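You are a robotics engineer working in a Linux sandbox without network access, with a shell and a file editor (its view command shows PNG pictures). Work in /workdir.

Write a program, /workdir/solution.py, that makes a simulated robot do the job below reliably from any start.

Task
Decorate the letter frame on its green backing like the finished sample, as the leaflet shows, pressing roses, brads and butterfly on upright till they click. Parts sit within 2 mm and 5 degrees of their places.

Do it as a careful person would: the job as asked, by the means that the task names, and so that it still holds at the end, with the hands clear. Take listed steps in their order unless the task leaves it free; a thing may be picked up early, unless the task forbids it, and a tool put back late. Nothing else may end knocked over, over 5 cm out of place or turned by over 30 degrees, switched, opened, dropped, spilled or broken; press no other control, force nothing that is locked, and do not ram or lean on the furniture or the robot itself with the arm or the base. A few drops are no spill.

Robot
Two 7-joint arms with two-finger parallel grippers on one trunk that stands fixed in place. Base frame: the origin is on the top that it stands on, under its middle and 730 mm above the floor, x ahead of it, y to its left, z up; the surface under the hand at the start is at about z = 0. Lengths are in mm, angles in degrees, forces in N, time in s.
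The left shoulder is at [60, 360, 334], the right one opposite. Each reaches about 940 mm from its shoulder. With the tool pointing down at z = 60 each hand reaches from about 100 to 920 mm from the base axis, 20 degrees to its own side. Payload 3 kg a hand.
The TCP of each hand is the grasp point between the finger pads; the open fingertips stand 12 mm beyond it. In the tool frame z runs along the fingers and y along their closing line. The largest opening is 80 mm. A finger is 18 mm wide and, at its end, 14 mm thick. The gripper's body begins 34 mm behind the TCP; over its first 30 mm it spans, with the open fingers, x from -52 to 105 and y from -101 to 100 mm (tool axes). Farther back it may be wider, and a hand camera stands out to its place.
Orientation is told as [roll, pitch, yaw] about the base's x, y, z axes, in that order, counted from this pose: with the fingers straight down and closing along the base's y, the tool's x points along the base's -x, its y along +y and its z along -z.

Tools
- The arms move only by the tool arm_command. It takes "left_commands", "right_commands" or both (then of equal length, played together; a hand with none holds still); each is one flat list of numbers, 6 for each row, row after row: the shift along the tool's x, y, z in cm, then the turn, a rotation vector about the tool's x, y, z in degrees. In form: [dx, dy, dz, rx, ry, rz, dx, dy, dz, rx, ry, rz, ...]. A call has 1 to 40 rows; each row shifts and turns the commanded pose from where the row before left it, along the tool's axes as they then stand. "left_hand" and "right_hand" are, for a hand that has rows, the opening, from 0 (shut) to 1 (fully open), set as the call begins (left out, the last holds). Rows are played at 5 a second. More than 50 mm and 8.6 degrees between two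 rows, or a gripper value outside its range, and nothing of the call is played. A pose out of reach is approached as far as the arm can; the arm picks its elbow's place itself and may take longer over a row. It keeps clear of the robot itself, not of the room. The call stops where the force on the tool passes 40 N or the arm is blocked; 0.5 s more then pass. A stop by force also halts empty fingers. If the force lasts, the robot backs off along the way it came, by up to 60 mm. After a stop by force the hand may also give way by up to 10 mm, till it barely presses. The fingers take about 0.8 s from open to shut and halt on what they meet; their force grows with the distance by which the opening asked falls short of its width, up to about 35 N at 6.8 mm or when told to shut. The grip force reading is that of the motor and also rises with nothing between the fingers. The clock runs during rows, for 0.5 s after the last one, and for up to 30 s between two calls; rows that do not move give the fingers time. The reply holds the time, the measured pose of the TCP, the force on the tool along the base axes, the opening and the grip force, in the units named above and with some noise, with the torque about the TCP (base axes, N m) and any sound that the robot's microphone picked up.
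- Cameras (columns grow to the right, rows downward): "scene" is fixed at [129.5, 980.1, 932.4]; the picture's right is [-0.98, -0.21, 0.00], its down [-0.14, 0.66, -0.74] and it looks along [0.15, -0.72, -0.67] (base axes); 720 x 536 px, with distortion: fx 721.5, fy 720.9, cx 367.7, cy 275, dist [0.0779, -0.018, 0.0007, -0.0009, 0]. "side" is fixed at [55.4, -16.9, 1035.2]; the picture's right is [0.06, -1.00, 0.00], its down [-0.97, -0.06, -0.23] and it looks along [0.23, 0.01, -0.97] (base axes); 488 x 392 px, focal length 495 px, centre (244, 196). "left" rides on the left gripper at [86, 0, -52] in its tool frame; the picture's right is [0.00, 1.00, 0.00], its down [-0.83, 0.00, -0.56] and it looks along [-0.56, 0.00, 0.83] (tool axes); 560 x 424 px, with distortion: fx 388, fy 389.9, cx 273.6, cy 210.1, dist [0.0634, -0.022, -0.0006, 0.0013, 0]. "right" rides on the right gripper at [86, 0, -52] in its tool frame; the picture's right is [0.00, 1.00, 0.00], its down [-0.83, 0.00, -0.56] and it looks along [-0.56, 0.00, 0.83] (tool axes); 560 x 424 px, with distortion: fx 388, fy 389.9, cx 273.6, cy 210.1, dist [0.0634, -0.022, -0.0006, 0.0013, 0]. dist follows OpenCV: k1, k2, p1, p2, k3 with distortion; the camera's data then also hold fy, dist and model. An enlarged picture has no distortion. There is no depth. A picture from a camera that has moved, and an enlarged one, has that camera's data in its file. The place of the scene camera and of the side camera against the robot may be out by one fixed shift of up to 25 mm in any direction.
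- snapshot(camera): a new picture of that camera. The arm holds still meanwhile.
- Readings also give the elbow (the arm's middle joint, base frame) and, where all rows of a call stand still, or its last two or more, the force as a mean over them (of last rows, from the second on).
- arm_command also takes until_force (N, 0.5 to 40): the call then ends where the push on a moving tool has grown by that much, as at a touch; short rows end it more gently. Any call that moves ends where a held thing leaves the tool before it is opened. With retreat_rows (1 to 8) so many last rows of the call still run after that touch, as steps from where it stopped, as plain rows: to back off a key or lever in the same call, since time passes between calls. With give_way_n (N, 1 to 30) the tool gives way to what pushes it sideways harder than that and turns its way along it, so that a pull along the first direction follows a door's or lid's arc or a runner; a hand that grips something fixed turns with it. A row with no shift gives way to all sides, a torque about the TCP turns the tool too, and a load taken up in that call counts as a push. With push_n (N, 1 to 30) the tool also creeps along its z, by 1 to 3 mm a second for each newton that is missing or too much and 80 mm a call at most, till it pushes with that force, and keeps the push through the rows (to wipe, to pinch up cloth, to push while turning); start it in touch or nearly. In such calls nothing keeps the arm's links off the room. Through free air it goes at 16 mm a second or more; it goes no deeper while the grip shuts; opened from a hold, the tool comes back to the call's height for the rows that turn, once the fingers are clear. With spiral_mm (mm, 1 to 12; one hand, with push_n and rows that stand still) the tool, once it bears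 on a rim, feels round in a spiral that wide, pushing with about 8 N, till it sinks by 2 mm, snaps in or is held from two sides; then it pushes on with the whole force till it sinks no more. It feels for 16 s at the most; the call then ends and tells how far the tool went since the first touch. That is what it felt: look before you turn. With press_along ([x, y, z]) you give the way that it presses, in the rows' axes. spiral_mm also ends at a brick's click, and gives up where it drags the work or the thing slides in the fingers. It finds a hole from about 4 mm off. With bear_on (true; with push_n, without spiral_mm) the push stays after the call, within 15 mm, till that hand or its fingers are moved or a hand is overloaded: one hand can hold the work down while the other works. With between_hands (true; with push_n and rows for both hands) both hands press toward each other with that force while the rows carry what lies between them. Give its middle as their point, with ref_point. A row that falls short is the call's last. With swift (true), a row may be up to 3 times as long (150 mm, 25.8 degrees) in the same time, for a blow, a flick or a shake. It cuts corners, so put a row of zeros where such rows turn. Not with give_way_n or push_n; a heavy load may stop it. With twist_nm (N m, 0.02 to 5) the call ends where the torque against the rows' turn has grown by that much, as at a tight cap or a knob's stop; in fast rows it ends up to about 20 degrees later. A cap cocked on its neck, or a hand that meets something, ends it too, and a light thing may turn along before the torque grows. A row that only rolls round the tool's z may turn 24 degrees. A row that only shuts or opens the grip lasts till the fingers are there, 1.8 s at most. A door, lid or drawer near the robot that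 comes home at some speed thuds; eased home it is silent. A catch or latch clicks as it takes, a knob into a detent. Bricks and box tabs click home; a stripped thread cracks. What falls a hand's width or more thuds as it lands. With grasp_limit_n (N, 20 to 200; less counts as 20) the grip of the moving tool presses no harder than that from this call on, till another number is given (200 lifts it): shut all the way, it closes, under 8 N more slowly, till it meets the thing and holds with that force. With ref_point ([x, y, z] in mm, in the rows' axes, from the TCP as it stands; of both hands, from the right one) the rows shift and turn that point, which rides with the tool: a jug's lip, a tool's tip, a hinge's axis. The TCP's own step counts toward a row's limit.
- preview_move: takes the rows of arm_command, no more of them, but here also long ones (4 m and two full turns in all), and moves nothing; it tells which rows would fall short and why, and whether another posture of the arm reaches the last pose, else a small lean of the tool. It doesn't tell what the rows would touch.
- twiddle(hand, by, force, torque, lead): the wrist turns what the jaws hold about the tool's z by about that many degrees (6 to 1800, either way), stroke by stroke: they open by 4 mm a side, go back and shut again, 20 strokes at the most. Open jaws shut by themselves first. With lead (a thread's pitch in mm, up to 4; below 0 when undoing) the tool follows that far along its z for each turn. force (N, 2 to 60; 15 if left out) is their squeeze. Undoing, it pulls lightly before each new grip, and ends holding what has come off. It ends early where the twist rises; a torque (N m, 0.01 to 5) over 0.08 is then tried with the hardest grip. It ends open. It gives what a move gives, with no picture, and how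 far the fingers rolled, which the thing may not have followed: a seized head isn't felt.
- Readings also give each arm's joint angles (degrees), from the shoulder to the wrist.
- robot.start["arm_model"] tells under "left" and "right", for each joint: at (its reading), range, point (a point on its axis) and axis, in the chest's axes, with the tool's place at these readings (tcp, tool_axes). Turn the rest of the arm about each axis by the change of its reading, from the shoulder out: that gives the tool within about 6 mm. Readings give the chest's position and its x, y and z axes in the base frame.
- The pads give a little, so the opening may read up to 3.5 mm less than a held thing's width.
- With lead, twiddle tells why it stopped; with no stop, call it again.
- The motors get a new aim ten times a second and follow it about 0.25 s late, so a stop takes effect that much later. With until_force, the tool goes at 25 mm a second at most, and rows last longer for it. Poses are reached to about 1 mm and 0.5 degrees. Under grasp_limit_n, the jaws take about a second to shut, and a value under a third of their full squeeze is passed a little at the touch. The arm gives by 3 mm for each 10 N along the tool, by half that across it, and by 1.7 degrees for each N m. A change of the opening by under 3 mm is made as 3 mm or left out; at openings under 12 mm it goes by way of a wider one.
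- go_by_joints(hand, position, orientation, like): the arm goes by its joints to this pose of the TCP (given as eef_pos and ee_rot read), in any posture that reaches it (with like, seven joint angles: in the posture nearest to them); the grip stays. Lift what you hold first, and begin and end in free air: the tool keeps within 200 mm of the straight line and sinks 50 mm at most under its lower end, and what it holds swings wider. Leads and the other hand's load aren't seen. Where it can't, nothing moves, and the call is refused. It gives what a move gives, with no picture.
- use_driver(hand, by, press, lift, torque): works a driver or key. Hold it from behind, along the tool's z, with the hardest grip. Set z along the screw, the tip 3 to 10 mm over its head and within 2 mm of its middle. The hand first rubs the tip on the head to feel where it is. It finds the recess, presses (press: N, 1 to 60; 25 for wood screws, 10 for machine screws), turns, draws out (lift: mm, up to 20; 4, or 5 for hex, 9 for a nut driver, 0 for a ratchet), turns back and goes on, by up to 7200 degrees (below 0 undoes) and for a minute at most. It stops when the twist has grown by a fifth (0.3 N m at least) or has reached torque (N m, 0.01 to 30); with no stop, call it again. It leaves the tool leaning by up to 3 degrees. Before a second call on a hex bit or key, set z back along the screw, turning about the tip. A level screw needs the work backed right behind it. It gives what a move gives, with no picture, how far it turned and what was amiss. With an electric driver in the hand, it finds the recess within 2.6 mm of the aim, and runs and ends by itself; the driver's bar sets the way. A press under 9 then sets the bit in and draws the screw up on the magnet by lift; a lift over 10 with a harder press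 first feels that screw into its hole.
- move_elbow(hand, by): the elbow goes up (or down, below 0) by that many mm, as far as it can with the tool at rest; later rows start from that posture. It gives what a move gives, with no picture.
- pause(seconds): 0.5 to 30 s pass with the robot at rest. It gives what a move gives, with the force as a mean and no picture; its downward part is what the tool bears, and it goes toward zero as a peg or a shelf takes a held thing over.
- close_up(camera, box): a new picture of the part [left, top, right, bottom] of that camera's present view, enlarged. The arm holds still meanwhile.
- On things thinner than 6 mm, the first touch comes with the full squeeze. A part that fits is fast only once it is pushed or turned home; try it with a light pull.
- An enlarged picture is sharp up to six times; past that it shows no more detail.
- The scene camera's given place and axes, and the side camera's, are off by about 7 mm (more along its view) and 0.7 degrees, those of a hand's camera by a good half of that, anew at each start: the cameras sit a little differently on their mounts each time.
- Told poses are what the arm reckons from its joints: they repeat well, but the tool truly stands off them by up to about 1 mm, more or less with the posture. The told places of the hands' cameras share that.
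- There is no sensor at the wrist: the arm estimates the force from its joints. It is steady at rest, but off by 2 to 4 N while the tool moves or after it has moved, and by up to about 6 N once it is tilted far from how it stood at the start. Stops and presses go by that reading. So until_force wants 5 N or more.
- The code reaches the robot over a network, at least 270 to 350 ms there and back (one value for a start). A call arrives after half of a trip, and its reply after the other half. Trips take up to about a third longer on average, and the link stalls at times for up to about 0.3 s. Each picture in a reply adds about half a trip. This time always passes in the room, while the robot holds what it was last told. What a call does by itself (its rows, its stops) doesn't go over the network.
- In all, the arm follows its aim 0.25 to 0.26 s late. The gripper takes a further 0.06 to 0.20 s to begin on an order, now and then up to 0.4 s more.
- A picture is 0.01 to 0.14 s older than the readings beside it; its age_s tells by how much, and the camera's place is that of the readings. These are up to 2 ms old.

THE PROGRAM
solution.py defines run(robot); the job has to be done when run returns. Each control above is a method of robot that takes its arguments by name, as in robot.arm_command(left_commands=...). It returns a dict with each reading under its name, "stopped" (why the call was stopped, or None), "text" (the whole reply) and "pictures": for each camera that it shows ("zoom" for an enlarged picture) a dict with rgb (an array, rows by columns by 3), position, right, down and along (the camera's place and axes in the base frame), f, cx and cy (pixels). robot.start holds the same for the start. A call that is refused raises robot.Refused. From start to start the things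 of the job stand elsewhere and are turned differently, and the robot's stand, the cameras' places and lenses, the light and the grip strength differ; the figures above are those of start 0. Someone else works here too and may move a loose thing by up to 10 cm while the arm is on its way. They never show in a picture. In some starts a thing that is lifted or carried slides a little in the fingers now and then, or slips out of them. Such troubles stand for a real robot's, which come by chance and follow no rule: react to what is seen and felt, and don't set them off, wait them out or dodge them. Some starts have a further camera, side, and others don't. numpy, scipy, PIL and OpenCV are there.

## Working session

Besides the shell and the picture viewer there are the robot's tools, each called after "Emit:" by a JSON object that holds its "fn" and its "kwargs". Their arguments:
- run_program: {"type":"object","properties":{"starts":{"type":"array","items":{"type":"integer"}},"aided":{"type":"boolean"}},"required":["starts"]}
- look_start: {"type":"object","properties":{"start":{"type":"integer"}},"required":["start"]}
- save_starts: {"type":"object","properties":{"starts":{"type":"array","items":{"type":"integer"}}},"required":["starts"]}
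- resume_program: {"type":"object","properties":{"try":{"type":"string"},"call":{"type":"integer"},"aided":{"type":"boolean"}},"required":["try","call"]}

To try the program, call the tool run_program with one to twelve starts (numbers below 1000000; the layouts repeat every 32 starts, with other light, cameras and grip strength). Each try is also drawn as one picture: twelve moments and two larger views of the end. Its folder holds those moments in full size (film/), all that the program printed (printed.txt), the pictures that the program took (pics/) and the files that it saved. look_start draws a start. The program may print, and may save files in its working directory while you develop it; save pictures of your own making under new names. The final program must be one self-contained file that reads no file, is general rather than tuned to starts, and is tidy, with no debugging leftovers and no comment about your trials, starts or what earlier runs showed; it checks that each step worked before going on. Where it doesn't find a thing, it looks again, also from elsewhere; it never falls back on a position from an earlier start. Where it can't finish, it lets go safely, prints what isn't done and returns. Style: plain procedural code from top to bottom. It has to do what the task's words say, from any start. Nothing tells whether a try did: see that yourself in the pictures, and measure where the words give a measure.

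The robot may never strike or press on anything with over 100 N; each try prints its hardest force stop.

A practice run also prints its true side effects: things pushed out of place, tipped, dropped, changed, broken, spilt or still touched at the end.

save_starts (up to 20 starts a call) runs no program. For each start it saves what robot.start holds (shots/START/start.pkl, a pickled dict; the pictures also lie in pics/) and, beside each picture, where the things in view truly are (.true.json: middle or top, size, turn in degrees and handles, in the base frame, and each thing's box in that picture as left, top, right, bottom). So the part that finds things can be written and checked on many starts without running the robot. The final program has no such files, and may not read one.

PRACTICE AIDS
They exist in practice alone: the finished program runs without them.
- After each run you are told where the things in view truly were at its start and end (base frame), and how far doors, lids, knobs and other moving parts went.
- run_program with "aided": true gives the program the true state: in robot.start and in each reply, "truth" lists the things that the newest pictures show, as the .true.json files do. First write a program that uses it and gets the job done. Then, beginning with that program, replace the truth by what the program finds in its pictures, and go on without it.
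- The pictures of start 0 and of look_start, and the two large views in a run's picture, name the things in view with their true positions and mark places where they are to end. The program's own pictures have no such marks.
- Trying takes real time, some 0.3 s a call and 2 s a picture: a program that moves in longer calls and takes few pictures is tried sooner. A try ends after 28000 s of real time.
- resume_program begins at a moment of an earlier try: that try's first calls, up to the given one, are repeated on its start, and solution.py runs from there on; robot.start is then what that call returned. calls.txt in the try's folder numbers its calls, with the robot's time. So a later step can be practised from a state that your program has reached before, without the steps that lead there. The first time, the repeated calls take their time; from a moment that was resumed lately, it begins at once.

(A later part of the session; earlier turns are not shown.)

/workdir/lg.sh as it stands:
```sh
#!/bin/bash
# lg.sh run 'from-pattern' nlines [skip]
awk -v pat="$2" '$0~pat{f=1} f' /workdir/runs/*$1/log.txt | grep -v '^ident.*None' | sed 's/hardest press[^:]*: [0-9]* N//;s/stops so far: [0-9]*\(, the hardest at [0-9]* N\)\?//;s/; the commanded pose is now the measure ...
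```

Emit:
{"fn": "run_program", "kwargs": {"starts": [71,82,77,88,70,96,101,49]}}

```text
start 71: the program ran to its end; ended at 1063 s after 675 calls; force stops 0; side effects: none; picture: runs/030_start71/film.png
truly, at the start (base frame, mm): crackled frame middle [365.0, 452.0, 17.0], turned -33.0 degrees; dotted letter middle [418.0, -70.0, 13.0], turned -98.0 degrees; curled swirl middle [436.0, -149.0, 11.0], turned -78.0 degrees; long swirl middle [395.0, -244.0, 11.0], turned 165.0 degrees; leaf collar middle [293.0, -80.0, 10.0], turned -25.0 degrees; leaf collar middle [312.0, -200.0, 10.0], turned 47.0 degrees; cream frame rose middle [213.0, -169.0, 16.0], turned 106.0 degrees; pink frame rose middle [159.0, -273.0, 10.0], turned 112.0 degrees; teal frame rose middle [179.0, 82.0, 15.0], turned 69.0 degrees; teal frame rose middle [183.0, 23.0, 15.0], turned -46.0 degrees; teal frame rose middle [156.0, -98.0, 10.0], turned -26.0 degrees; bronze butterfly middle [180.0, 448.0, 13.0], turned -179.0 degrees; brass letter brad middle [185.0, -23.0, 12.0], turned -32.0 degrees; steel letter brad middle [204.0, 293.0, 12.0], turned -53.0 degrees; steel letter brad middle [214.0, 189.0, 12.0], turned 52.0 degrees; pearl brad middle [512.0, 76.0, 8.0], turned -160.0 degrees
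truly, at the end (base frame, mm): crackled frame middle [351.0, 96.0, 25.0], turned -90.0 degrees; dotted letter middle [354.0, 96.0, 21.0], turned -90.0 degrees; curled swirl middle [421.0, 158.0, 27.0], turned -90.0 degrees; long swirl middle [290.0, 33.0, 27.0], turned -89.0 degrees; leaf collar middle [391.0, 33.0, 26.0], turned -90.0 degrees; leaf collar middle [327.0, 155.0, 26.0], turned -17.0 degrees; cream frame rose middle [213.0, -169.0, 16.0], turned 106.0 degrees; pink frame rose middle [159.0, -273.0, 10.0], turned 112.0 degrees; teal frame rose middle [179.0, 82.0, 15.0], turned 69.0 degrees; teal frame rose middle [183.0, 23.0, 15.0], turned -46.0 degrees; teal frame rose middle [156.0, -98.0, 10.0], turned -26.0 degrees; bronze butterfly middle [432.0, 95.0, 29.0], turned -91.0 degrees; brass letter brad middle [276.0, 116.0, 28.0], turned -90.0 degrees; steel letter brad middle [276.0, 92.0, 28.0], turned -92.0 degrees; steel letter brad middle [205.0, 192.0, 12.0], turned 52.0 degrees; pearl brad middle [428.0, 25.0, 30.0], turned -5.0 degrees
, seat)
    ~~~~^^^^^^^^^^^
  File "solution.py", line 1980, in g
    r=f(*a,**k)
  File "solution.py", line 1980, in g
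    r=f(*a,**k)
  File "solution.py", line 1914, in fill
    recover(job)
    ~~~~~~~^^^^^
  File "solution.py", line 1979, in g
    b=before(*a,**k) if before else None
      ~~~~~~^^^^^^^^
  File "solution.py", line 2030, in a_recover
    if DEV.setbacks>DEV.most or job.now['t']>DEV.longest: raise KeyboardInterrupt('too many setbacks')
                                                          ^^^^^^^^^^^^^^^^^^^^^^^^^^^^^^^^^^^^^^^^^^^^
KeyboardInterrupt: too many setbacks

start 82: the program ran to its end; ended at 1026 s after 643 calls; force stops 1, the hardest at 40 N; side effects: none; picture: runs/030_start82/film.png
truly, at the start (base frame, mm): crackled frame middle [370.0, 250.0, 17.0], turned -90.0 degrees; dotted letter middle [154.0, 55.0, 10.0], turned 107.0 degrees; curled swirl middle [405.0, -274.0, 11.0], turned -121.0 degrees; long swirl middle [421.0, -360.0, 9.0], turned -11.0 degrees; leaf collar middle [385.0, -171.0, 10.0], turned 176.0 degrees; leaf collar middle [311.0, -257.0, 10.0], turned -65.0 degrees; cream frame rose middle [172.0, -229.0, 16.0], turned 158.0 degrees; pink frame rose middle [208.0, -174.0, 16.0], turned 175.0 degrees; teal frame rose middle [480.0, -127.0, 15.0], turned -41.0 degrees; teal frame rose middle [190.0, -319.0, 15.0], turned -19.0 degrees; teal frame rose middle [214.0, -96.0, 15.0], turned -179.0 degrees; bronze butterfly middle [216.0, 303.0, 13.0], turned -76.0 degrees; brass letter brad middle [199.0, -49.0, 12.0], turned -39.0 degrees; steel letter brad middle [452.0, 123.0, 12.0], turned -110.0 degrees; steel letter brad middle [155.0, 280.0, 6.0], turned -149.0 degrees; pearl brad middle [229.0, 234.0, 14.0], turned 159.0 degrees
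truly, at the end (base frame, mm): crackled frame middle [351.0, -5.0, 25.0], turned -90.0 degrees; dotted letter middle [354.0, -5.0, 21.0], turned -89.0 degrees; curled swirl middle [421.0, 57.0, 27.0], turned -90.0 degrees; long swirl middle [290.0, -68.0, 27.0], turned -90.0 degrees; leaf collar middle [323.0, 54.0, 26.0], turned -162.0 degrees; leaf collar middle [393.0, -66.0, 26.0], turned -18.0 degrees; cream frame rose middle [325.0, 55.0, 41.0], turned -90.0 degrees; pink frame rose middle [391.0, -65.0, 40.0], turned -90.0 degrees; teal frame rose middle [346.0, -68.0, 31.0], turned -90.0 degrees; teal frame rose middle [372.0, 57.0, 31.0], turned -90.0 degrees; teal frame rose middle [273.0, 50.0, 31.0], turned -90.0 degrees; bronze butterfly middle [433.0, -5.0, 29.0], turned -91.0 degrees; brass letter brad middle [276.0, 15.0, 28.0], turned -90.0 degrees; steel letter brad middle [276.0, -33.0, 28.0], turned -88.0 degrees; steel letter brad middle [276.0, -9.0, 28.0], turned -91.0 degrees; pearl brad middle [440.0, -52.0, 30.0], turned 96.0 degrees

start 77: the program ran to its end; ended at 1114 s after 688 calls; force stops 0; side effects: none; picture: runs/030_start77/film.png
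truly, at the start (base frame, mm): crackled frame middle [370.0, 200.0, 17.0], turned -90.0 degrees; dotted letter middle [444.0, -392.0, 13.0], turned 130.0 degrees; curled swirl middle [158.0, -262.0, 8.0], turned 100.0 degrees; long swirl middle [187.0, -158.0, 11.0], turned 88.0 degrees; leaf collar middle [275.0, -379.0, 10.0], turned -65.0 degrees; leaf collar middle [440.0, -282.0, 10.0], turned 16.0 degrees; cream frame rose middle [347.0, -247.0, 16.0], turned -155.0 degrees; pink frame rose middle [155.0, -425.0, 10.0], turned 18.0 degrees; teal frame rose middle [456.0, -186.0, 15.0], turned 53.0 degrees; teal frame rose middle [171.0, 45.0, 15.0], turned -43.0 degrees; teal frame rose middle [196.0, -95.0, 15.0], turned 167.0 degrees; bronze butterfly middle [163.0, 192.0, 11.0], turned -58.0 degrees; brass letter brad middle [228.0, -254.0, 12.0], turned 152.0 degrees; steel letter brad middle [213.0, 82.0, 12.0], turned 80.0 degrees; steel letter brad middle [174.0, 100.0, 12.0], turned -8.0 degrees; pearl brad middle [147.0, 10.0, 8.0], turned -119.0 degrees
truly, at the end (base frame, mm): crackled frame middle [351.0, -54.0, 25.0], turned -90.0 degrees; dotted letter middle [354.0, -54.0, 21.0], turned -90.0 degrees; curled swirl middle [421.0, 8.0, 27.0], turned -90.0 degrees; long swirl middle [290.0, -116.0, 27.0], turned -90.0 degrees; leaf collar middle [326.0, 8.0, 26.0], turned 54.0 degrees; leaf collar middle [393.0, -115.0, 26.0], turned -21.0 degrees; cream frame rose middle [325.0, 6.0, 41.0], turned -90.0 degrees; pink frame rose middle [391.0, -114.0, 40.0], turned -90.0 degrees; teal frame rose middle [372.0, 8.0, 31.0], turned -90.0 degrees; teal frame rose middle [273.0, 1.0, 31.0], turned -90.0 degrees; teal frame rose middle [346.0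, -117.0, 31.0], turned -90.0 degrees; bronze butterfly middle [433.0, -54.0, 29.0], turned -90.0 degrees; brass letter brad middle [276.0, -34.0, 28.0], turned -90.0 degrees; steel letter brad middle [276.0, -58.0, 28.0], turned -89.0 degrees; steel letter brad middle [276.0, -82.0, 28.0], turned -91.0 degrees; pearl brad middle [429.0, -124.0, 30.0], turned -178.0 degrees

start 88: the program ran to its end; ended at 1326 s after 806 calls; force stops 0; side effects: none; picture: runs/030_start88/film.png
truly, at the start (base frame, mm): crackled frame middle [347.0, 369.0, 16.0], turned 19.0 degrees; dotted letter middle [460.0, -174.0, 13.0], turned -5.0 degrees; curled swirl middle [438.0, -272.0, 11.0], turned 82.0 degrees; long swirl middle [432.0, -361.0, 9.0], turned 65.0 degrees; leaf collar middle [197.0, -345.0, 10.0], turned 153.0 degrees; leaf collar middle [310.0, -206.0, 10.0], turned -3.0 degrees; cream frame rose middle [345.0, -325.0, 16.0], turned -90.0 degrees; pink frame rose middle [295.0, -138.0, 16.0], turned 41.0 degrees; teal frame rose middle [217.0, -219.0, 15.0], turned -6.0 degrees; teal frame rose middle [171.0, -132.0, 15.0], turned 49.0 degrees; teal frame rose middle [287.0, -327.0, 15.0], turned 173.0 degrees; bronze butterfly middle [176.0, 293.0, 13.0], turned 24.0 degrees; brass letter brad middle [229.0, 213.0, 12.0], turned 81.0 degrees; steel letter brad middle [475.0, 144.0, 12.0], turned 5.0 degrees; steel letter brad middle [140.0, -9.0, 6.0], turned -51.0 degrees; pearl brad middle [486.0, 63.0, 14.0], turned 76.0 degrees
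truly, at the end (base frame, mm): crackled frame middle [351.0, -4.0, 25.0], turned -90.0 degrees; dotted letter middle [354.0, -4.0, 21.0], turned -90.0 degrees; curled swirl middle [421.0, 58.0, 27.0], turned -90.0 degrees; long swirl middle [291.0, -66.0, 27.0], turned -90.0 degrees; leaf collar middle [389.0, -64.0, 26.0], turned -162.0 degrees; leaf collar middle [324.0, 57.0, 26.0], turned 126.0 degrees; cream frame rose middle [325.0, 56.0, 41.0], turned -89.0 degrees; pink frame rose middle [391.0, -64.0, 40.0], turned -90.0 degrees; teal frame rose middle [372.0, 58.0, 31.0], turned -90.0 degrees; teal frame rose middle [346.0, -67.0, 31.0], turned -90.0 degrees; teal frame rose middle [273.0, 51.0, 31.0], turned -90.0 degrees; bronze butterfly middle [433.0, -4.0, 29.0], turned -91.0 degrees; brass letter brad middle [276.0, 16.0, 28.0], turned -90.0 degrees; steel letter brad middle [276.0, -8.0, 28.0], turned -91.0 degrees; steel letter brad middle [276.0, -32.0, 28.0], turned -91.0 degrees; pearl brad middle [440.0, -51.0, 30.0], turned 130.0 degrees

start 70: the program ran to its end; ended at 1295 s after 781 calls; force stops 0; side effects: none; picture: runs/030_start70/film.png
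truly, at the start (base frame, mm): crackled frame middle [395.0, 239.0, 17.0], turned 173.0 degrees; dotted letter middle [418.0, -270.0, 13.0], turned -98.0 degrees; curled swirl middle [391.0, -344.0, 11.0], turned 81.0 degrees; long swirl middle [428.0, -421.0, 11.0], turned -100.0 degrees; leaf collar middle [287.0, -263.0, 10.0], turned -60.0 degrees; leaf collar middle [225.0, -388.0, 10.0], turned -161.0 degrees; cream frame rose middle [354.0, -449.0, 16.0], turned -144.0 degrees; pink frame rose middle [284.0, -461.0, 16.0], turned -55.0 degrees; teal frame rose middle [218.0, -479.0, 9.0], turned -89.0 degrees; teal frame rose middle [159.0, -232.0, 11.0], turned 59.0 degrees; teal frame rose middle [222.0, -305.0, 15.0], turned -179.0 degrees; bronze butterfly middle [182.0, 253.0, 13.0], turned 172.0 degrees; brass letter brad middle [156.0, 95.0, 6.0], turned -171.0 degrees; steel letter brad middle [174.0, 35.0, 12.0], turned -7.0 degrees; steel letter brad middle [176.0, 132.0, 12.0], turned -143.0 degrees; pearl brad middle [186.0, -128.0, 14.0], turned 78.0 degrees
truly, at the end (base frame, mm): crackled frame middle [351.0, -105.0, 25.0], turned -90.0 degrees; dotted letter middle [354.0, -106.0, 21.0], turned -90.0 degrees; curled swirl middle [421.0, -43.0, 27.0], turned -90.0 degrees; long swirl middle [290.0, -168.0, 27.0], turned -90.0 degrees; leaf collar middle [393.0, -166.0, 26.0], turned -17.0 degrees; leaf collar middle [322.0, -46.0, 26.0], turned -162.0 degrees; cream frame rose middle [325.0, -45.0, 41.0], turned -90.0 degrees; pink frame rose middle [391.0, -165.0, 40.0], turned -90.0 degrees; teal frame rose middle [346.0, -168.0, 31.0], turned -90.0 degrees; teal frame rose middle [273.0, -50.0, 31.0], turned -90.0 degrees; teal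 frame rose middle [372.0, -43.0, 31.0], turned -90.0 degrees; bronze butterfly middle [432.0, -105.0, 29.0], turned -90.0 degrees; brass letter brad middle [276.0, -85.0, 28.0], turned -90.0 degrees; steel letter brad middle [276.0, -133.0, 28.0], turned -91.0 degrees; steel letter brad middle [276.0, -109.0, 28.0], turned -90.0 degrees; pearl brad middle [440.0, -152.0, 30.0], turned 131.0 degrees

start 96: the program ran to its end; ended at 1605 s after 1125 calls; force stops 0; side effects: none; picture: runs/030_start96/film.png
truly, at the start (base frame, mm): crackled frame middle [427.0, 317.0, 17.0], turned -84.0 degrees; dotted letter middle [441.0, -171.0, 13.0], turned -102.0 degrees; curled swirl middle [195.0, -358.0, 8.0], turned 145.0 degrees; long swirl middle [442.0, -316.0, 11.0], turned 174.0 degrees; leaf collar middle [339.0, -172.0, 10.0], turned 120.0 degrees; leaf collar middle [365.0, -267.0, 10.0], turned -165.0 degrees; cream frame rose middle [343.0, -358.0, 16.0], turned 39.0 degrees; pink frame rose middle [275.0, -325.0, 16.0], turned -90.0 degrees; teal frame rose middle [213.0, -116.0, 15.0], turned 83.0 degrees; teal frame rose middle [268.0, -154.0, 15.0], turned -15.0 degrees; teal frame rose middle [157.0, -256.0, 9.0], turned 135.0 degrees; bronze butterfly middle [333.0, 165.0, 13.0], turned 80.0 degrees; brass letter brad middle [292.0, 273.0, 12.0], turned 157.0 degrees; steel letter brad middle [258.0, 118.0, 12.0], turned 174.0 degrees; steel letter brad middle [160.0, 29.0, 6.0], turned -63.0 degrees; pearl brad middle [231.0, 176.0, 14.0], turned -19.0 degrees
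truly, at the end (base frame, mm): crackled frame middle [351.0, -5.0, 25.0], turned -90.0 degrees; dotted letter middle [354.0, -5.0, 21.0], turned -90.0 degrees; curled swirl middle [420.0, 57.0, 27.0], turned -90.0 degrees; long swirl middle [290.0, -68.0, 27.0], turned -90.0 degrees; leaf collar middle [323.0, 57.0, 26.0], turned 126.0 degrees; leaf collar middle [393.0, -66.0, 26.0], turned -18.0 degrees; cream frame rose middle [325.0, 55.0, 41.0], turned -90.0 degrees; pink frame rose middle [391.0, -65.0, 40.0], turned -90.0 degrees; teal frame rose middle [273.0, 50.0, 31.0], turned -90.0 degrees; teal frame rose middle [372.0, 57.0, 31.0], turned -90.0 degrees; teal frame rose middle [346.0, -68.0, 31.0], turned -90.0 degrees; bronze butterfly middle [432.0, -5.0, 29.0], turned -90.0 degrees; brass letter brad middle [276.0, 15.0, 28.0], turned -90.0 degrees; steel letter brad middle [276.0, -9.0, 28.0], turned -89.0 degrees; steel letter brad middle [276.0, -33.0, 28.0], turned -93.0 degrees; pearl brad middle [429.0, -75.0, 30.0], turned -138.0 degrees

start 101: the program ran to its end; ended at 1139 s after 681 calls; force stops 0; side effects: none; picture: runs/030_start101/film.png
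truly, at the start (base frame, mm): crackled frame middle [401.0, 289.0, 17.0], turned -176.0 degrees; dotted letter middle [435.0, -177.0, 13.0], turned 7.0 degrees; curled swirl middle [302.0, -250.0, 11.0], turned 48.0 degrees; long swirl middle [469.0, -328.0, 11.0], turned -36.0 degrees; leaf collar middle [349.0, -162.0, 10.0], turned -175.0 degrees; leaf collar middle [200.0, -87.0, 10.0], turned 178.0 degrees; cream frame rose middle [276.0, -137.0, 16.0], turned 62.0 degrees; pink frame rose middle [292.0, -354.0, 16.0], turned -76.0 degrees; teal frame rose middle [220.0, -155.0, 15.0], turned -90.0 degrees; teal frame rose middle [240.0, -319.0, 15.0], turned 94.0 degrees; teal frame rose middle [396.0, -381.0, 11.0], turned -24.0 degrees; bronze butterfly middle [213.0, 346.0, 13.0], turned -97.0 degrees; brass letter brad middle [179.0, -165.0, 12.0], turned -1.0 degrees; steel letter brad middle [164.0, -26.0, 10.0], turned -41.0 degrees; steel letter brad middle [343.0, 131.0, 12.0], turned -88.0 degrees; pearl brad middle [171.0, 19.0, 14.0], turned 63.0 degrees
truly, at the end (base frame, mm): crackled frame middle [351.0, -6.0, 25.0], turned -90.0 degrees; dotted letter middle [354.0, -6.0, 21.0], turned -90.0 degrees; curled swirl middle [422.0, 56.0, 27.0], turned -90.0 degrees; long swirl middle [291.0, -68.0, 27.0], turned -90.0 degrees; leaf collar middle [390.0, -63.0, 26.0], turned 126.0 degrees; leaf collar middle [324.0, 56.0, 26.0], turned 129.0 degrees; cream frame rose middle [325.0, 54.0, 41.0], turned -90.0 degrees; pink frame rose middle [391.0, -66.0, 40.0], turned -90.0 degrees; teal frame rose middle [346.0, -69.0, 31.0], turned -90.0 degrees; teal frame rose middle [372.0, 56.0, 31.0], turned -90.0 degrees; teal frame rose middle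 [273.0, 49.0, 31.0], turned -90.0 degrees; bronze butterfly middle [433.0, -6.0, 29.0], turned -91.0 degrees; brass letter brad middle [276.0, 14.0, 28.0], turned -90.0 degrees; steel letter brad middle [276.0, -34.0, 28.0], turned -91.0 degrees; steel letter brad middle [276.0, -10.0, 28.0], turned -90.0 degrees; pearl brad middle [440.0, -53.0, 30.0], turned -52.0 degrees

start 49: the program ran to its end; ended at 718 s after 437 calls; force stops 0; side effects: none; picture: runs/030_start49/film.png
truly, at the start (base frame, mm): crackled frame middle [355.0, 269.0, 17.0], turned 168.0 degrees; dotted letter middle [418.0, -220.0, 13.0], turned -98.0 degrees; curled swirl middle [436.0, -299.0, 11.0], turned -78.0 degrees; long swirl middle [422.0, -387.0, 11.0], turned 80.0 degrees; leaf collar middle [292.0, -269.0, 10.0], turned 9.0 degrees; leaf collar middle [158.0, -134.0, 5.0], turned -159.0 degrees; cream frame rose middle [308.0, -178.0, 16.0], turned -99.0 degrees; pink frame rose middle [209.0, -398.0, 16.0], turned -64.0 degrees; teal frame rose middle [178.0, -306.0, 15.0], turned 151.0 degrees; teal frame rose middle [221.0, -186.0, 15.0], turned 149.0 degrees; teal frame rose middle [349.0, -335.0, 15.0], turned 71.0 degrees; bronze butterfly middle [185.0, 24.0, 13.0], turned 138.0 degrees; brass letter brad middle [200.0, 235.0, 12.0], turned 148.0 degrees; steel letter brad middle [207.0, 314.0, 8.0], turned 152.0 degrees; steel letter brad middle [159.0, 202.0, 6.0], turned 166.0 degrees; pearl brad middle [360.0, 70.0, 14.0], turned -86.0 degrees
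truly, at the end (base frame, mm): crackled frame middle [351.0, -55.0, 25.0], turned -90.0 degrees; dotted letter middle [354.0, -55.0, 21.0], turned -90.0 degrees; curled swirl middle [421.0, 8.0, 27.0], turned -90.0 degrees; long swirl middle [290.0, -118.0, 27.0], turned -90.0 degrees; leaf collar middle [392.0, -114.0, 26.0], turned 55.0 degrees; leaf collar middle [327.0, 4.0, 26.0], turned -18.0 degrees; cream frame rose middle [308.0, -178.0, 16.0], turned -99.0 degrees; pink frame rose middle [209.0, -398.0, 16.0], turned -64.0 degrees; teal frame rose middle [178.0, -306.0, 15.0], turned 151.0 degrees; teal frame rose middle [221.0, -186.0, 15.0], turned 149.0 degrees; teal frame rose middle [349.0, -335.0, 15.0], turned 71.0 degrees; bronze butterfly middle [433.0, -55.0, 29.0], turned -90.0 degrees; brass letter brad middle [276.0, -35.0, 28.0], turned -90.0 degrees; steel letter brad middle [207.0, 314.0, 8.0], turned 153.0 degrees; steel letter brad middle [276.0, -59.0, 28.0], turned -89.0 degrees; pearl brad middle [440.0, -102.0, 30.0], turned 121.0 degrees
, seat)
    ~~~~^^^^^^^^^^^
  File "solution.py", line 1980, in g
    r=f(*a,**k)
  File "solution.py", line 1980, in g
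    r=f(*a,**k)
  File "solution.py", line 1914, in fill
    recover(job)
    ~~~~~~~^^^^^
  File "solution.py", line 1979, in g
    b=before(*a,**k) if before else None
      ~~~~~~^^^^^^^^
  File "solution.py", line 2030, in a_recover
    if DEV.setbacks>DEV.most or job.now['t']>DEV.longest: raise KeyboardInterrupt('too many setbacks')
                                                          ^^^^^^^^^^^^^^^^^^^^^^^^^^^^^^^^^^^^^^^^^^^^
KeyboardInterrupt: too many setbacks
```

```bash
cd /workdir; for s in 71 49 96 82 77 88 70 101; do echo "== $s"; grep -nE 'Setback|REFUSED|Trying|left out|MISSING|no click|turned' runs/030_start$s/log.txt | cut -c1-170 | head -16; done
```

```text
== 71
85:Setback: the frame has slid in the fingers
90:Setback: the frame has slipped out of the fingers
103:Setback: the fingers did not get down to the frame
117:Setback: the fingers did not get down to the frame
201:Setback: the long swirl does not sit on its pegs
236:Setback: the letter does not show as it should
648:Setback: there is no way to grip the steel brad
668:Setback: the steel brad is not where it was seen
689:Setback: the steel brad is not where it was seen
707:Setback: the steel brad is not where it was seen
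748:Setback: the steel brad is not where it was seen
779:Setback: the steel brad is not where it was seen
790:    raise Setback(f"the {part.kind} is not where it was seen")
791:<run_path>.Setback: the steel brad is not where it was seen
== 49
132:REFUSED go_by_joints it found no way there; nothing moved {'hand': 'right', 'position': [275.5085435369949, -126.78619937913507, 166.65026487225506], 'orientation': [
444:Setback: there is no way to grip the steel brad
446:Setback: there is no way to grip the steel brad
451:Setback: there is no way to grip the steel brad
456:Setback: there is no way to grip the steel brad
461:Setback: there is no way to grip the steel brad
466:Setback: there is no way to grip the steel brad
471:Setback: there is no way to grip the steel brad
475:Setback: there is no way to grip the steel brad
479:Setback: there is no way to grip the steel brad
487:Setback: there is no way to grip the steel brad
495:Setback: there is no way to grip the steel brad
507:    raise Setback(f"there is no way to grip the {part.kind}")
508:<run_path>.Setback: there is no way to grip the steel brad
== 96
106:Setback: the fingers did not close on the curled swirl as they should
173:Setback: the long swirl does not show as it should
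308:Setback: the collar does not sit on its pegs
323:Setback: the collar is not where it was seen
426:Setback: the collar does not sit on its pegs
434:Setback: the collar is not where it was seen
468:Setback: the collar does not sit on its pegs
476:Setback: the collar is not where it was seen
576:Setback: the collar does not sit on its pegs
1013:REFUSED go_by_joints it found no way there; nothing moved {'hand': 'right', 'position': [148.43398158938405, 36.82702493572931, 148.44369037799913], 'orientation': [
== 82
600:Setback: the fingers did not get down to the teal rose
== 77
658:REFUSED go_by_joints it found no way there; nothing moved {'hand': 'left', 'position': [157.1293422669923, 45.73137310242173, 154.33631385398272], 'orientation': [0.4
== 88
175:Setback: the fingers did not get down to the letter
284:Setback: the butterfly does not sit on its pegs
393:Setback: the collar does not sit on its pegs
424:Setback: the collar does not sit on its pegs
432:Setback: the collar is not where it was seen
471:Setback: the fingers did not close on the collar as they should
== 70
275:REFUSED go_by_joints it found no way there; nothing moved {'hand': 'left', 'position': [218.9175725226619, -380.490978227907, 151.26423990700258], 'orientation': [-0.
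277:Setback: the arm was stopped on its way
343:Setback: the pearl does not show as it should
377:Setback: there is no way to grip the pearl
387:Setback: the pearl is not where it was seen
400:One look over the table is left out: no viewpoint can be reached
573:REFUSED go_by_joints it found no way there; nothing moved {'hand': 'left', 'position': [216.96165228325765, -318.4837937878141, 154.55609892840346], 'orientation': [-
844:Setback: the cream rose does not sit on its pegs
866:Setback: the cream rose has slid in the fingers
== 101
302:Setback: the collar does not sit on its pegs
334:Setback: the fingers did not close on the collar as they should
561:REFUSED go_by_joints it found no way there; nothing moved {'hand': 'left', 'position': [228.68054011092212, -313.29891286020154, 154.21700357518608], 'orientation': [
742:Setback: the cream rose does not sit on its pegs
```

```bash
cd /workdir && W=200 ./lg.sh 030_start49 '^LOOSE' 2 | cut -c1-900; sed -n 440,465p runs/030_start49/log.txt | cut -c1-200; echo; sed -n 640,712p runs/030_start71/log.txt | grep -v '^ident.*None' | cut -c1-190
```

```text
LOOSE 9 [('frame', '[355,270,7]', 1, 699), ('brass brad', '[200,236,6]', 2, 48), ('steel brad', '[160,202,0]', 1, 42), ('steel brad', '[203,318,0]', 17, 28), ('butterfly', '[185,24,6]', 8, 97), ('pear
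 [38] t60.2 go_ l [340.4,360.7,608] [-0.3,0,0.4] F[0.1,2.2,-0.6] o80.0/0.1 [-0,-42,-0,115,0,107,0] 
  [386] t635.2 arm r [278.9,-43.7,144.6] [0.3,0.4,78.4] F[-0.2,-0.6,0.1] o22.8/0.1   
measure [136, 137] steel brad [275.6,-59.0,22.5] yaw -88.6 tilt 2.8 s0.75 moved [-0.26,-0.53,-0.28] [-2.8,-0.1,1.5]
inspect steel brad [275.6,-58.7,22.2] yaw -89.1 tilt 1.7 s0.75 [0.2,1.3,1.1] clicked
SEAT steel brad [4.0,-75.0,8.0] t 635.2 real 1138 cpu 57 call 387 OK [0.0,0.0,0.0] yaw 1.1 tilt 0.0 [0.0,0.0,1.1] s0.75 
Setback: there is no way to grip the steel brad
  [388] t637.6 arm r [278.9,-43.7,144.7] [0.3,0.4,78.4] F[0.0,-0.6,0.1] o30.7/0.1  {'right_hand': 0.39} 
Setback: there is no way to grip the steel brad
  [389] t639.7 arm r [278.9,-43.7,144.7] [0.3,0.4,78.4] F[0.0,-0.5,0.1] o38.7/0.1  {'right_hand': 0.48} 
  [390] t641.7 go_ r [506.8,-141.4,339.1] [0.1,33.9,122.0] F[-1.0,-1.8,-1.2] o38.7/0.0 [20,-7,16,128,-35,66,-69]  
  [391] t642.8 arm r [506.7,-141.4,338.9] [0.0,34.0,121.9] F[-0.8,-2.1,-1.1] o38.7/0.0   
ident 139 11 [521.0,-187.0,0.0] steel brad [526.5,-186.9,8.4] yaw 176.7 tilt 84.2 m17 s0.60 o0.09
Setback: there is no way to grip the steel brad
  [394] t647.8 arm r [506.7,-141.4,338.9] [0.0,34.0,121.9] F[-0.8,-2.1,-1.0] o46.7/0.1  {'right_hand': 0.58} 
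  [395] t649.2 go_ r [495.9,-158.1,339.3] [0.1,34.2,136.0] F[-0.4,-2.4,-1.0] o46.7/0.0 [20,-15,14,138,-37,55,-81]  
  [396] t650.2 arm r [496.1,-158.0,339.2] [0.1,34.1,135.8] F[-0.5,-2.4,-1.0] o46.7/0.0   
ident 141 11 [521.0,-187.0,0.0] steel brad [526.7,-186.8,9.5] yaw -179.9 tilt 96.0 m16 s0.59 o0.09
Setback: there is no way to grip the steel brad
  [399] t655.4 arm r [496.0,-158.0,339.2] [0.1,34.1,135.8] F[-0.4,-2.3,-1.0] o54.7/0.0  {'right_hand': 0.68} 
  [400] t657.0 go_ r [486.5,-173.0,338.9] [0.3,34.0,160.2] F[0.6,-2.8,-0.4] o54.7/0.0 [18,-23,10,149,-37,36,-105]  
  [401] t658.1 arm r [486.7,-172.9,339.0] [0.3,34.0,160.0] F[0.6,-2.7,-0.4] o54.7/0.0   
ident 143 11 [522.0,-188.0,0.0] steel brad [526.9,-187.2,9.5] yaw 179.9 tilt 96.5 m17 s0.61 o0.09
Setback: there is no way to grip the steel brad
  [404] t663.1 arm r [486.7,-172.9,338.9] [0.3,34.0,160.0] F[0.6,-2.7,-0.4] o62.7/0.0  {'right_hand': 0.78} 
  [405] t665.2 go_ r [484.6,-194.9,338.7] [0.0,33.9,-169.9] F[0.7,-2.3,-0.7] o62.7/0.1 [21,-28,-0,158,-20,17,-153]  
  [406] t666.2 arm r [484.7,-194.9,338.5] [0.0,33.8,-170.0] F[0.7,-2.3,-0.6] o62.7/0.1   
ident 145 11 [521.0,-186.0,0.0] steel brad [526.7,-187.2,9.5] yaw 179.8 tilt 95.9 m17 s0.60 o0.09

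SEAT steel brad [4.0,-75.0,8.0] t 883.6 real 1437 cpu 83 call 551 OK [0.0,0.0,0.0] yaw -1.7 tilt 0.0 [0.0,0.0,1.7] s0.78 
plan steel brad left [515.9,-77.4,15.9] yaw 0 lean -22 w 12.7 cost 101.9 STAGE
  [552] t887.6 go_ r [340.3,-359.6,608.2] [0.2,0.0,-0.1] F[0.9,1.2,-0.2] o49.9/0.2 [0,-42,-0,115,0,107,0]  
  [553] t890.3 go_ l [534.2,258.6,464.0] [11.5,-10.9,15.7] F[-2.7,-0.2,-0.5] o18.5/0.2 [15,-16,3,118,-15,76,38]  
  [554] t892.5 go_ l [504.4,-77.0,149.0] [0.0,-22.1,-0.3] F[-0.6,1.5,0.5] o18.5/0.1 [38,23,8,120,-43,27,81]  
  [555] t893.5 arm l [504.5,-76.9,149.2] [-0.1,-22.1,-0.3] F[-0.8,1.4,0.5] o18.5/0.1   
ident 182 1 [522.0,-78.0,0.0] steel brad [532.9,-72.1,9.3] yaw 177.6 tilt 93.2 m16 s0.59 o0.06
ident 182 11 [522.0,-78.0,0.0] steel brad [532.9,-72.1,9.3] yaw 177.6 tilt 93.2 m16 s0.59 o0.06
Setback: there is no way to grip the steel brad
  [557] t898.9 arm l [504.5,-77.7,149.2] [0.0,-22.1,-0.3] F[-0.5,1.0,0.6] o26.5/0.1  {'left_hand': 0.33} 
  [558] t901.4 go_ l [508.3,266.3,500.6] [10.9,-13.3,9.7] F[1.4,1.0,0.4] o26.5/0.1 [15,-23,3,120,-15,76,31]  
  [559] t903.9 go_ l [342.0,359.6,608.2] [0.0,0.1,-0.1] F[1.6,1.3,-0.2] o26.5/0.1 [0,-42,-0,115,0,107,0]  
  [560] t906.1 go_ r [401.9,-300.7,521.1] [1.3,13.6,-10.5] F[0.5,0.8,0.7] o49.9/0.1 [0,-28,4,117,7,104,16]  
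  [561] t908.2 go_ r [564.0,-98.9,339.4] [0.0,34.0,-39.9] F[-0.8,-1.8,1.5] o49.9/0.1 [16,14,2,100,28,86,51]  
  [562] t909.2 arm r [563.9,-99.4,339.6] [0.1,34.0,-39.8] F[-0.7,-1.8,1.5] o49.9/0.0   
ident 188 1 [445.0,129.0,22.0] steel brad [438.4,127.0,31.1] yaw -173.3 tilt 91.9 m16 s0.52 o0.09
plan steel brad right [437.2,137.7,37.3] yaw -84 lean -22 w 17.6 cost 27.2 STAGE
  [569] t916.4 go_ r [486.1,-45.7,243.0] [13.2,33.3,28.6] F[1.9,-0.9,2.9] o49.9/0.1 [21,22,11,101,11,90,4]  
  [570] t918.9 go_ r [448.9,3.2,175.9] [36.2,11.8,117.4] F[2.2,0.1,2.6] o49.9/0.1 [17,35,31,96,-14,92,-60]  
  [571] t921.4 go_ r [429.1,70.3,149.6] [26.6,-20.6,-165.4] F[1.5,1.3,2.9] o49.9/0.0 [14,47,49,92,-37,93,-125]  
  [572] t923.9 go_ r [436.1,148.0,171.1] [-0.1,-21.9,-83.3] F[0.2,1.3,0.5] o49.9/0.1 [10,62,70,87,-63,96,-189]  
  [573] t924.9 arm r [436.0,148.0,171.1] [-0.1,-21.9,-83.5] F[0.3,1.3,0.5] o49.9/0.1   
ident 189 1 [438.0,132.0,22.0] steel brad [450.5,129.4,31.0] yaw -93.5 tilt 90.8 m15 s0.57 o0.04
ident 189 11 [438.0,132.0,22.0] cream rose [433.1,122.0,21.8] yaw -71.2 tilt 4.0 m17 s0.43 o0.18
Setback: the steel brad is not where it was seen
  [575] t929.0 arm r [435.9,148.0,171.1] [-0.1,-21.9,-83.5] F[0.3,1.3,0.6] o57.8/0.1  {'right_hand': 0.72} 
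  [576] t931.3 go_ r [498.9,6.4,272.8] [35.0,-12.0,-156.9] F[1.1,1.4,-0.7] o57.8/0.0 [8,32,51,96,-45,98,-138]  
  [577] t933.7 go_ r [501.7,-149.1,412.7] [27.8,26.4,133.7] F[0.2,2.1,0.4] o57.8/0.1 [2,3,36,104,-28,101,-87]  
  [578] t935.8 go_ r [418.0,-276.4,543.6] [-8.8,18.7,48.1] F[1.8,1.3,0.2] o57.8/0.1 [-1,-26,18,112,-10,103,-37]  
  [579] t937.7 go_ r [340.7,-360.3,608.6] [0.1,-0.1,-0.3] F[2.0,-0.6,1.4] o57.8/0.1 [-0,-42,0,115,0,107,0]  
  [580] t939.8 go_ l [403.9,271.0,568.5] [10.2,5.8,-21.4] F[-1.2,-0.7,-0.2] o26.5/0.2 [7,-30,10,113,-6,102,-8]  
  [581] t941.8 go_ l [455.0,88.6,338.8] [0.1,34.0,-66.1] F[0.0,-1.2,0.0] o26.5/0.2 [18,8,24,107,-16,98,-21]  
  [582] t943.6 arm l [455.3,88.2,339.2] [0.1,33.9,-66.0] F[0.0,-0.7,-0.4] o26.5/0.1   
ident 194 1 [450.0,174.0,22.0] steel brad [443.8,174.8,30.8] yaw 0.0 tilt 88.5 m14 s0.56 o0.02
plan steel brad right [443.8,164.0,37.3] yaw 90 lean -22 w 17.6 cost 60.9 STAGE
  [588] t950.1 go_ l [372.6,355.8,579.2] [7.2,5.5,-6.2] F[0.2,-0.2,0.0] o26.5/0.0 [1,-36,3,115,-6,106,-5]  
  [589] t951.3 go_ l [341.7,360.0,608.1] [0.0,-0.2,0.3] F[0.6,1.1,-0.4] o26.5/0.1 [-1,-42,0,115,0,107,-0]  
  [590] t953.6 go_ r [532.9,-90.1,440.6] [-6.5,-10.6,53.2] F[1.6,-0.9,0.3] o57.8/0.0 [14,-11,15,118,1,60,-24]  
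  [591] t955.6 go_ r [443.7,153.2,170.5] [0.0,-21.9,89.8] F[0.1,-0.8,3.1] o57.8/0.0 [21,26,32,120,3,21,-45]  
  [592] t956.6 arm r [443.8,153.1,170.6] [0.1,-22.0,89.7] F[0.9,-0.6,3.0] o57.8/0.0   
Setback: the steel brad is not where it was seen
  [594] t960.6 arm r [443.8,153.1,170.6] [0.1,-22.0,89.7] F[1.0,-0.6,3.0] o65.9/0.0  {'right_hand': 0.82} 
  [595] t963.4 go_ r [524.4,-60.8,427.6] [-7.1,-6.8,54.8] F[1.6,2.5,-1.4] o65.9/0.1 [12,-8,20,115,-2,63,-21]  
  [596] t965.4 go_ r [340.8,-360.0,608.5] [0.2,0.0,0.0] F[-0.2,0.2,-0.4] o65.9/0.1 [0,-42,-0,115,0,107,0]  
  [597] t967.8 go_ l [418.8,316.0,496.4] [3.1,20.0,-7.4] F[-0.4,1.7,0.3] o26.5/0.0 [11,-21,-2,114,-3,107,1]  
  [598] t969.8 go_ l [480.1,153.9,338.3] [0.0,33.9,-30.2] F[1.3,1.3,0.2] o26.5/0.0 [26,8,1,106,-2,100,-3]  
  [599] t970.7 arm l [480.2,153.8,338.8] [-0.1,33.8,-30.1] F[1.5,1.2,0.1] o26.5/0.3   
ident 199 1 [444.0,188.0,14.0] steel brad [453.1,168.5,22.9] yaw -90.6 tilt 89.9 m14 s0.55 o0.06
plan steel brad right [445.1,168.6,34.8] yaw -1 lean 0 w 17.6 cost 86.8 STAGE
  [604] t975.8 go_ l [391.6,284.5,545.6] [-1.2,10.4,-9.6] F[1.6,-0.8,0.6] o26.5/0.0 [5,-30,4,115,3,105,0]  
  [605] t977.2 go_ l [340.3,360.6,608.3] [0.0,0.0,-0.1] F[-0.6,-0.5,-0.6] o26.5/0.0 [1,-42,-1,115,-0,107,0]  
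  [606] t979.4 go_ r [429.5,-242.8,526.2] [-4.0,3.6,4.0] F[-0.2,1.2,0.5] o65.9/0.1 [13,-27,5,116,-1,95,13]  
  [607] t982.0 go_ r [459.4,168.0,165.1] [-0.1,0.0,-0.6] F[-0.5,1.3,-0.8] o65.9/0.1 [45,31,9,101,-6,49,57]  
  [608] t983.7 arm r [459.6,168.0,165.1] [-0.1,0.0,-0.6] F[0.0,1.0,-0.6] o65.9/0.1   
Setback: the steel brad is not where it was seen
  [610] t987.8 arm r [459.3,169.1,165.0] [-0.1,0.0,-0.6] F[-0.7,0.4,-0.1] o73.9/0.0  {'right_hand': 0.92} 
  [611] t990.6 go_ r [406.7,-317.0,549.2] [-5.5,2.9,-7.1] F[0.3,0.0,0.4] o73.9/0.1 [5,-32,3,117,-3,99,14]  
  [612] t992.1 go_ r [340.6,-360.0,608.5] [-0.2,0.1,0.1] F[2.2,1.6,0.2] o73.9/0.1 [0,-42,0,115,-0,107,0]  
  [613] t993.7 go_ l [395.5,286.9,541.9] [7.6,10.5,-8.3] F[-0.6,0.4,-0.9] o26.5/0.1 [5,-29,8,115,-3,105,2]  
  [614] t995.8 go_ l [491.5,150.4,338.7] [0.0,34.3,-25.0] F[2.1,-0.5,-0.5] o26.5/0.1 [11,11,16,102,-2,102,3]  
```

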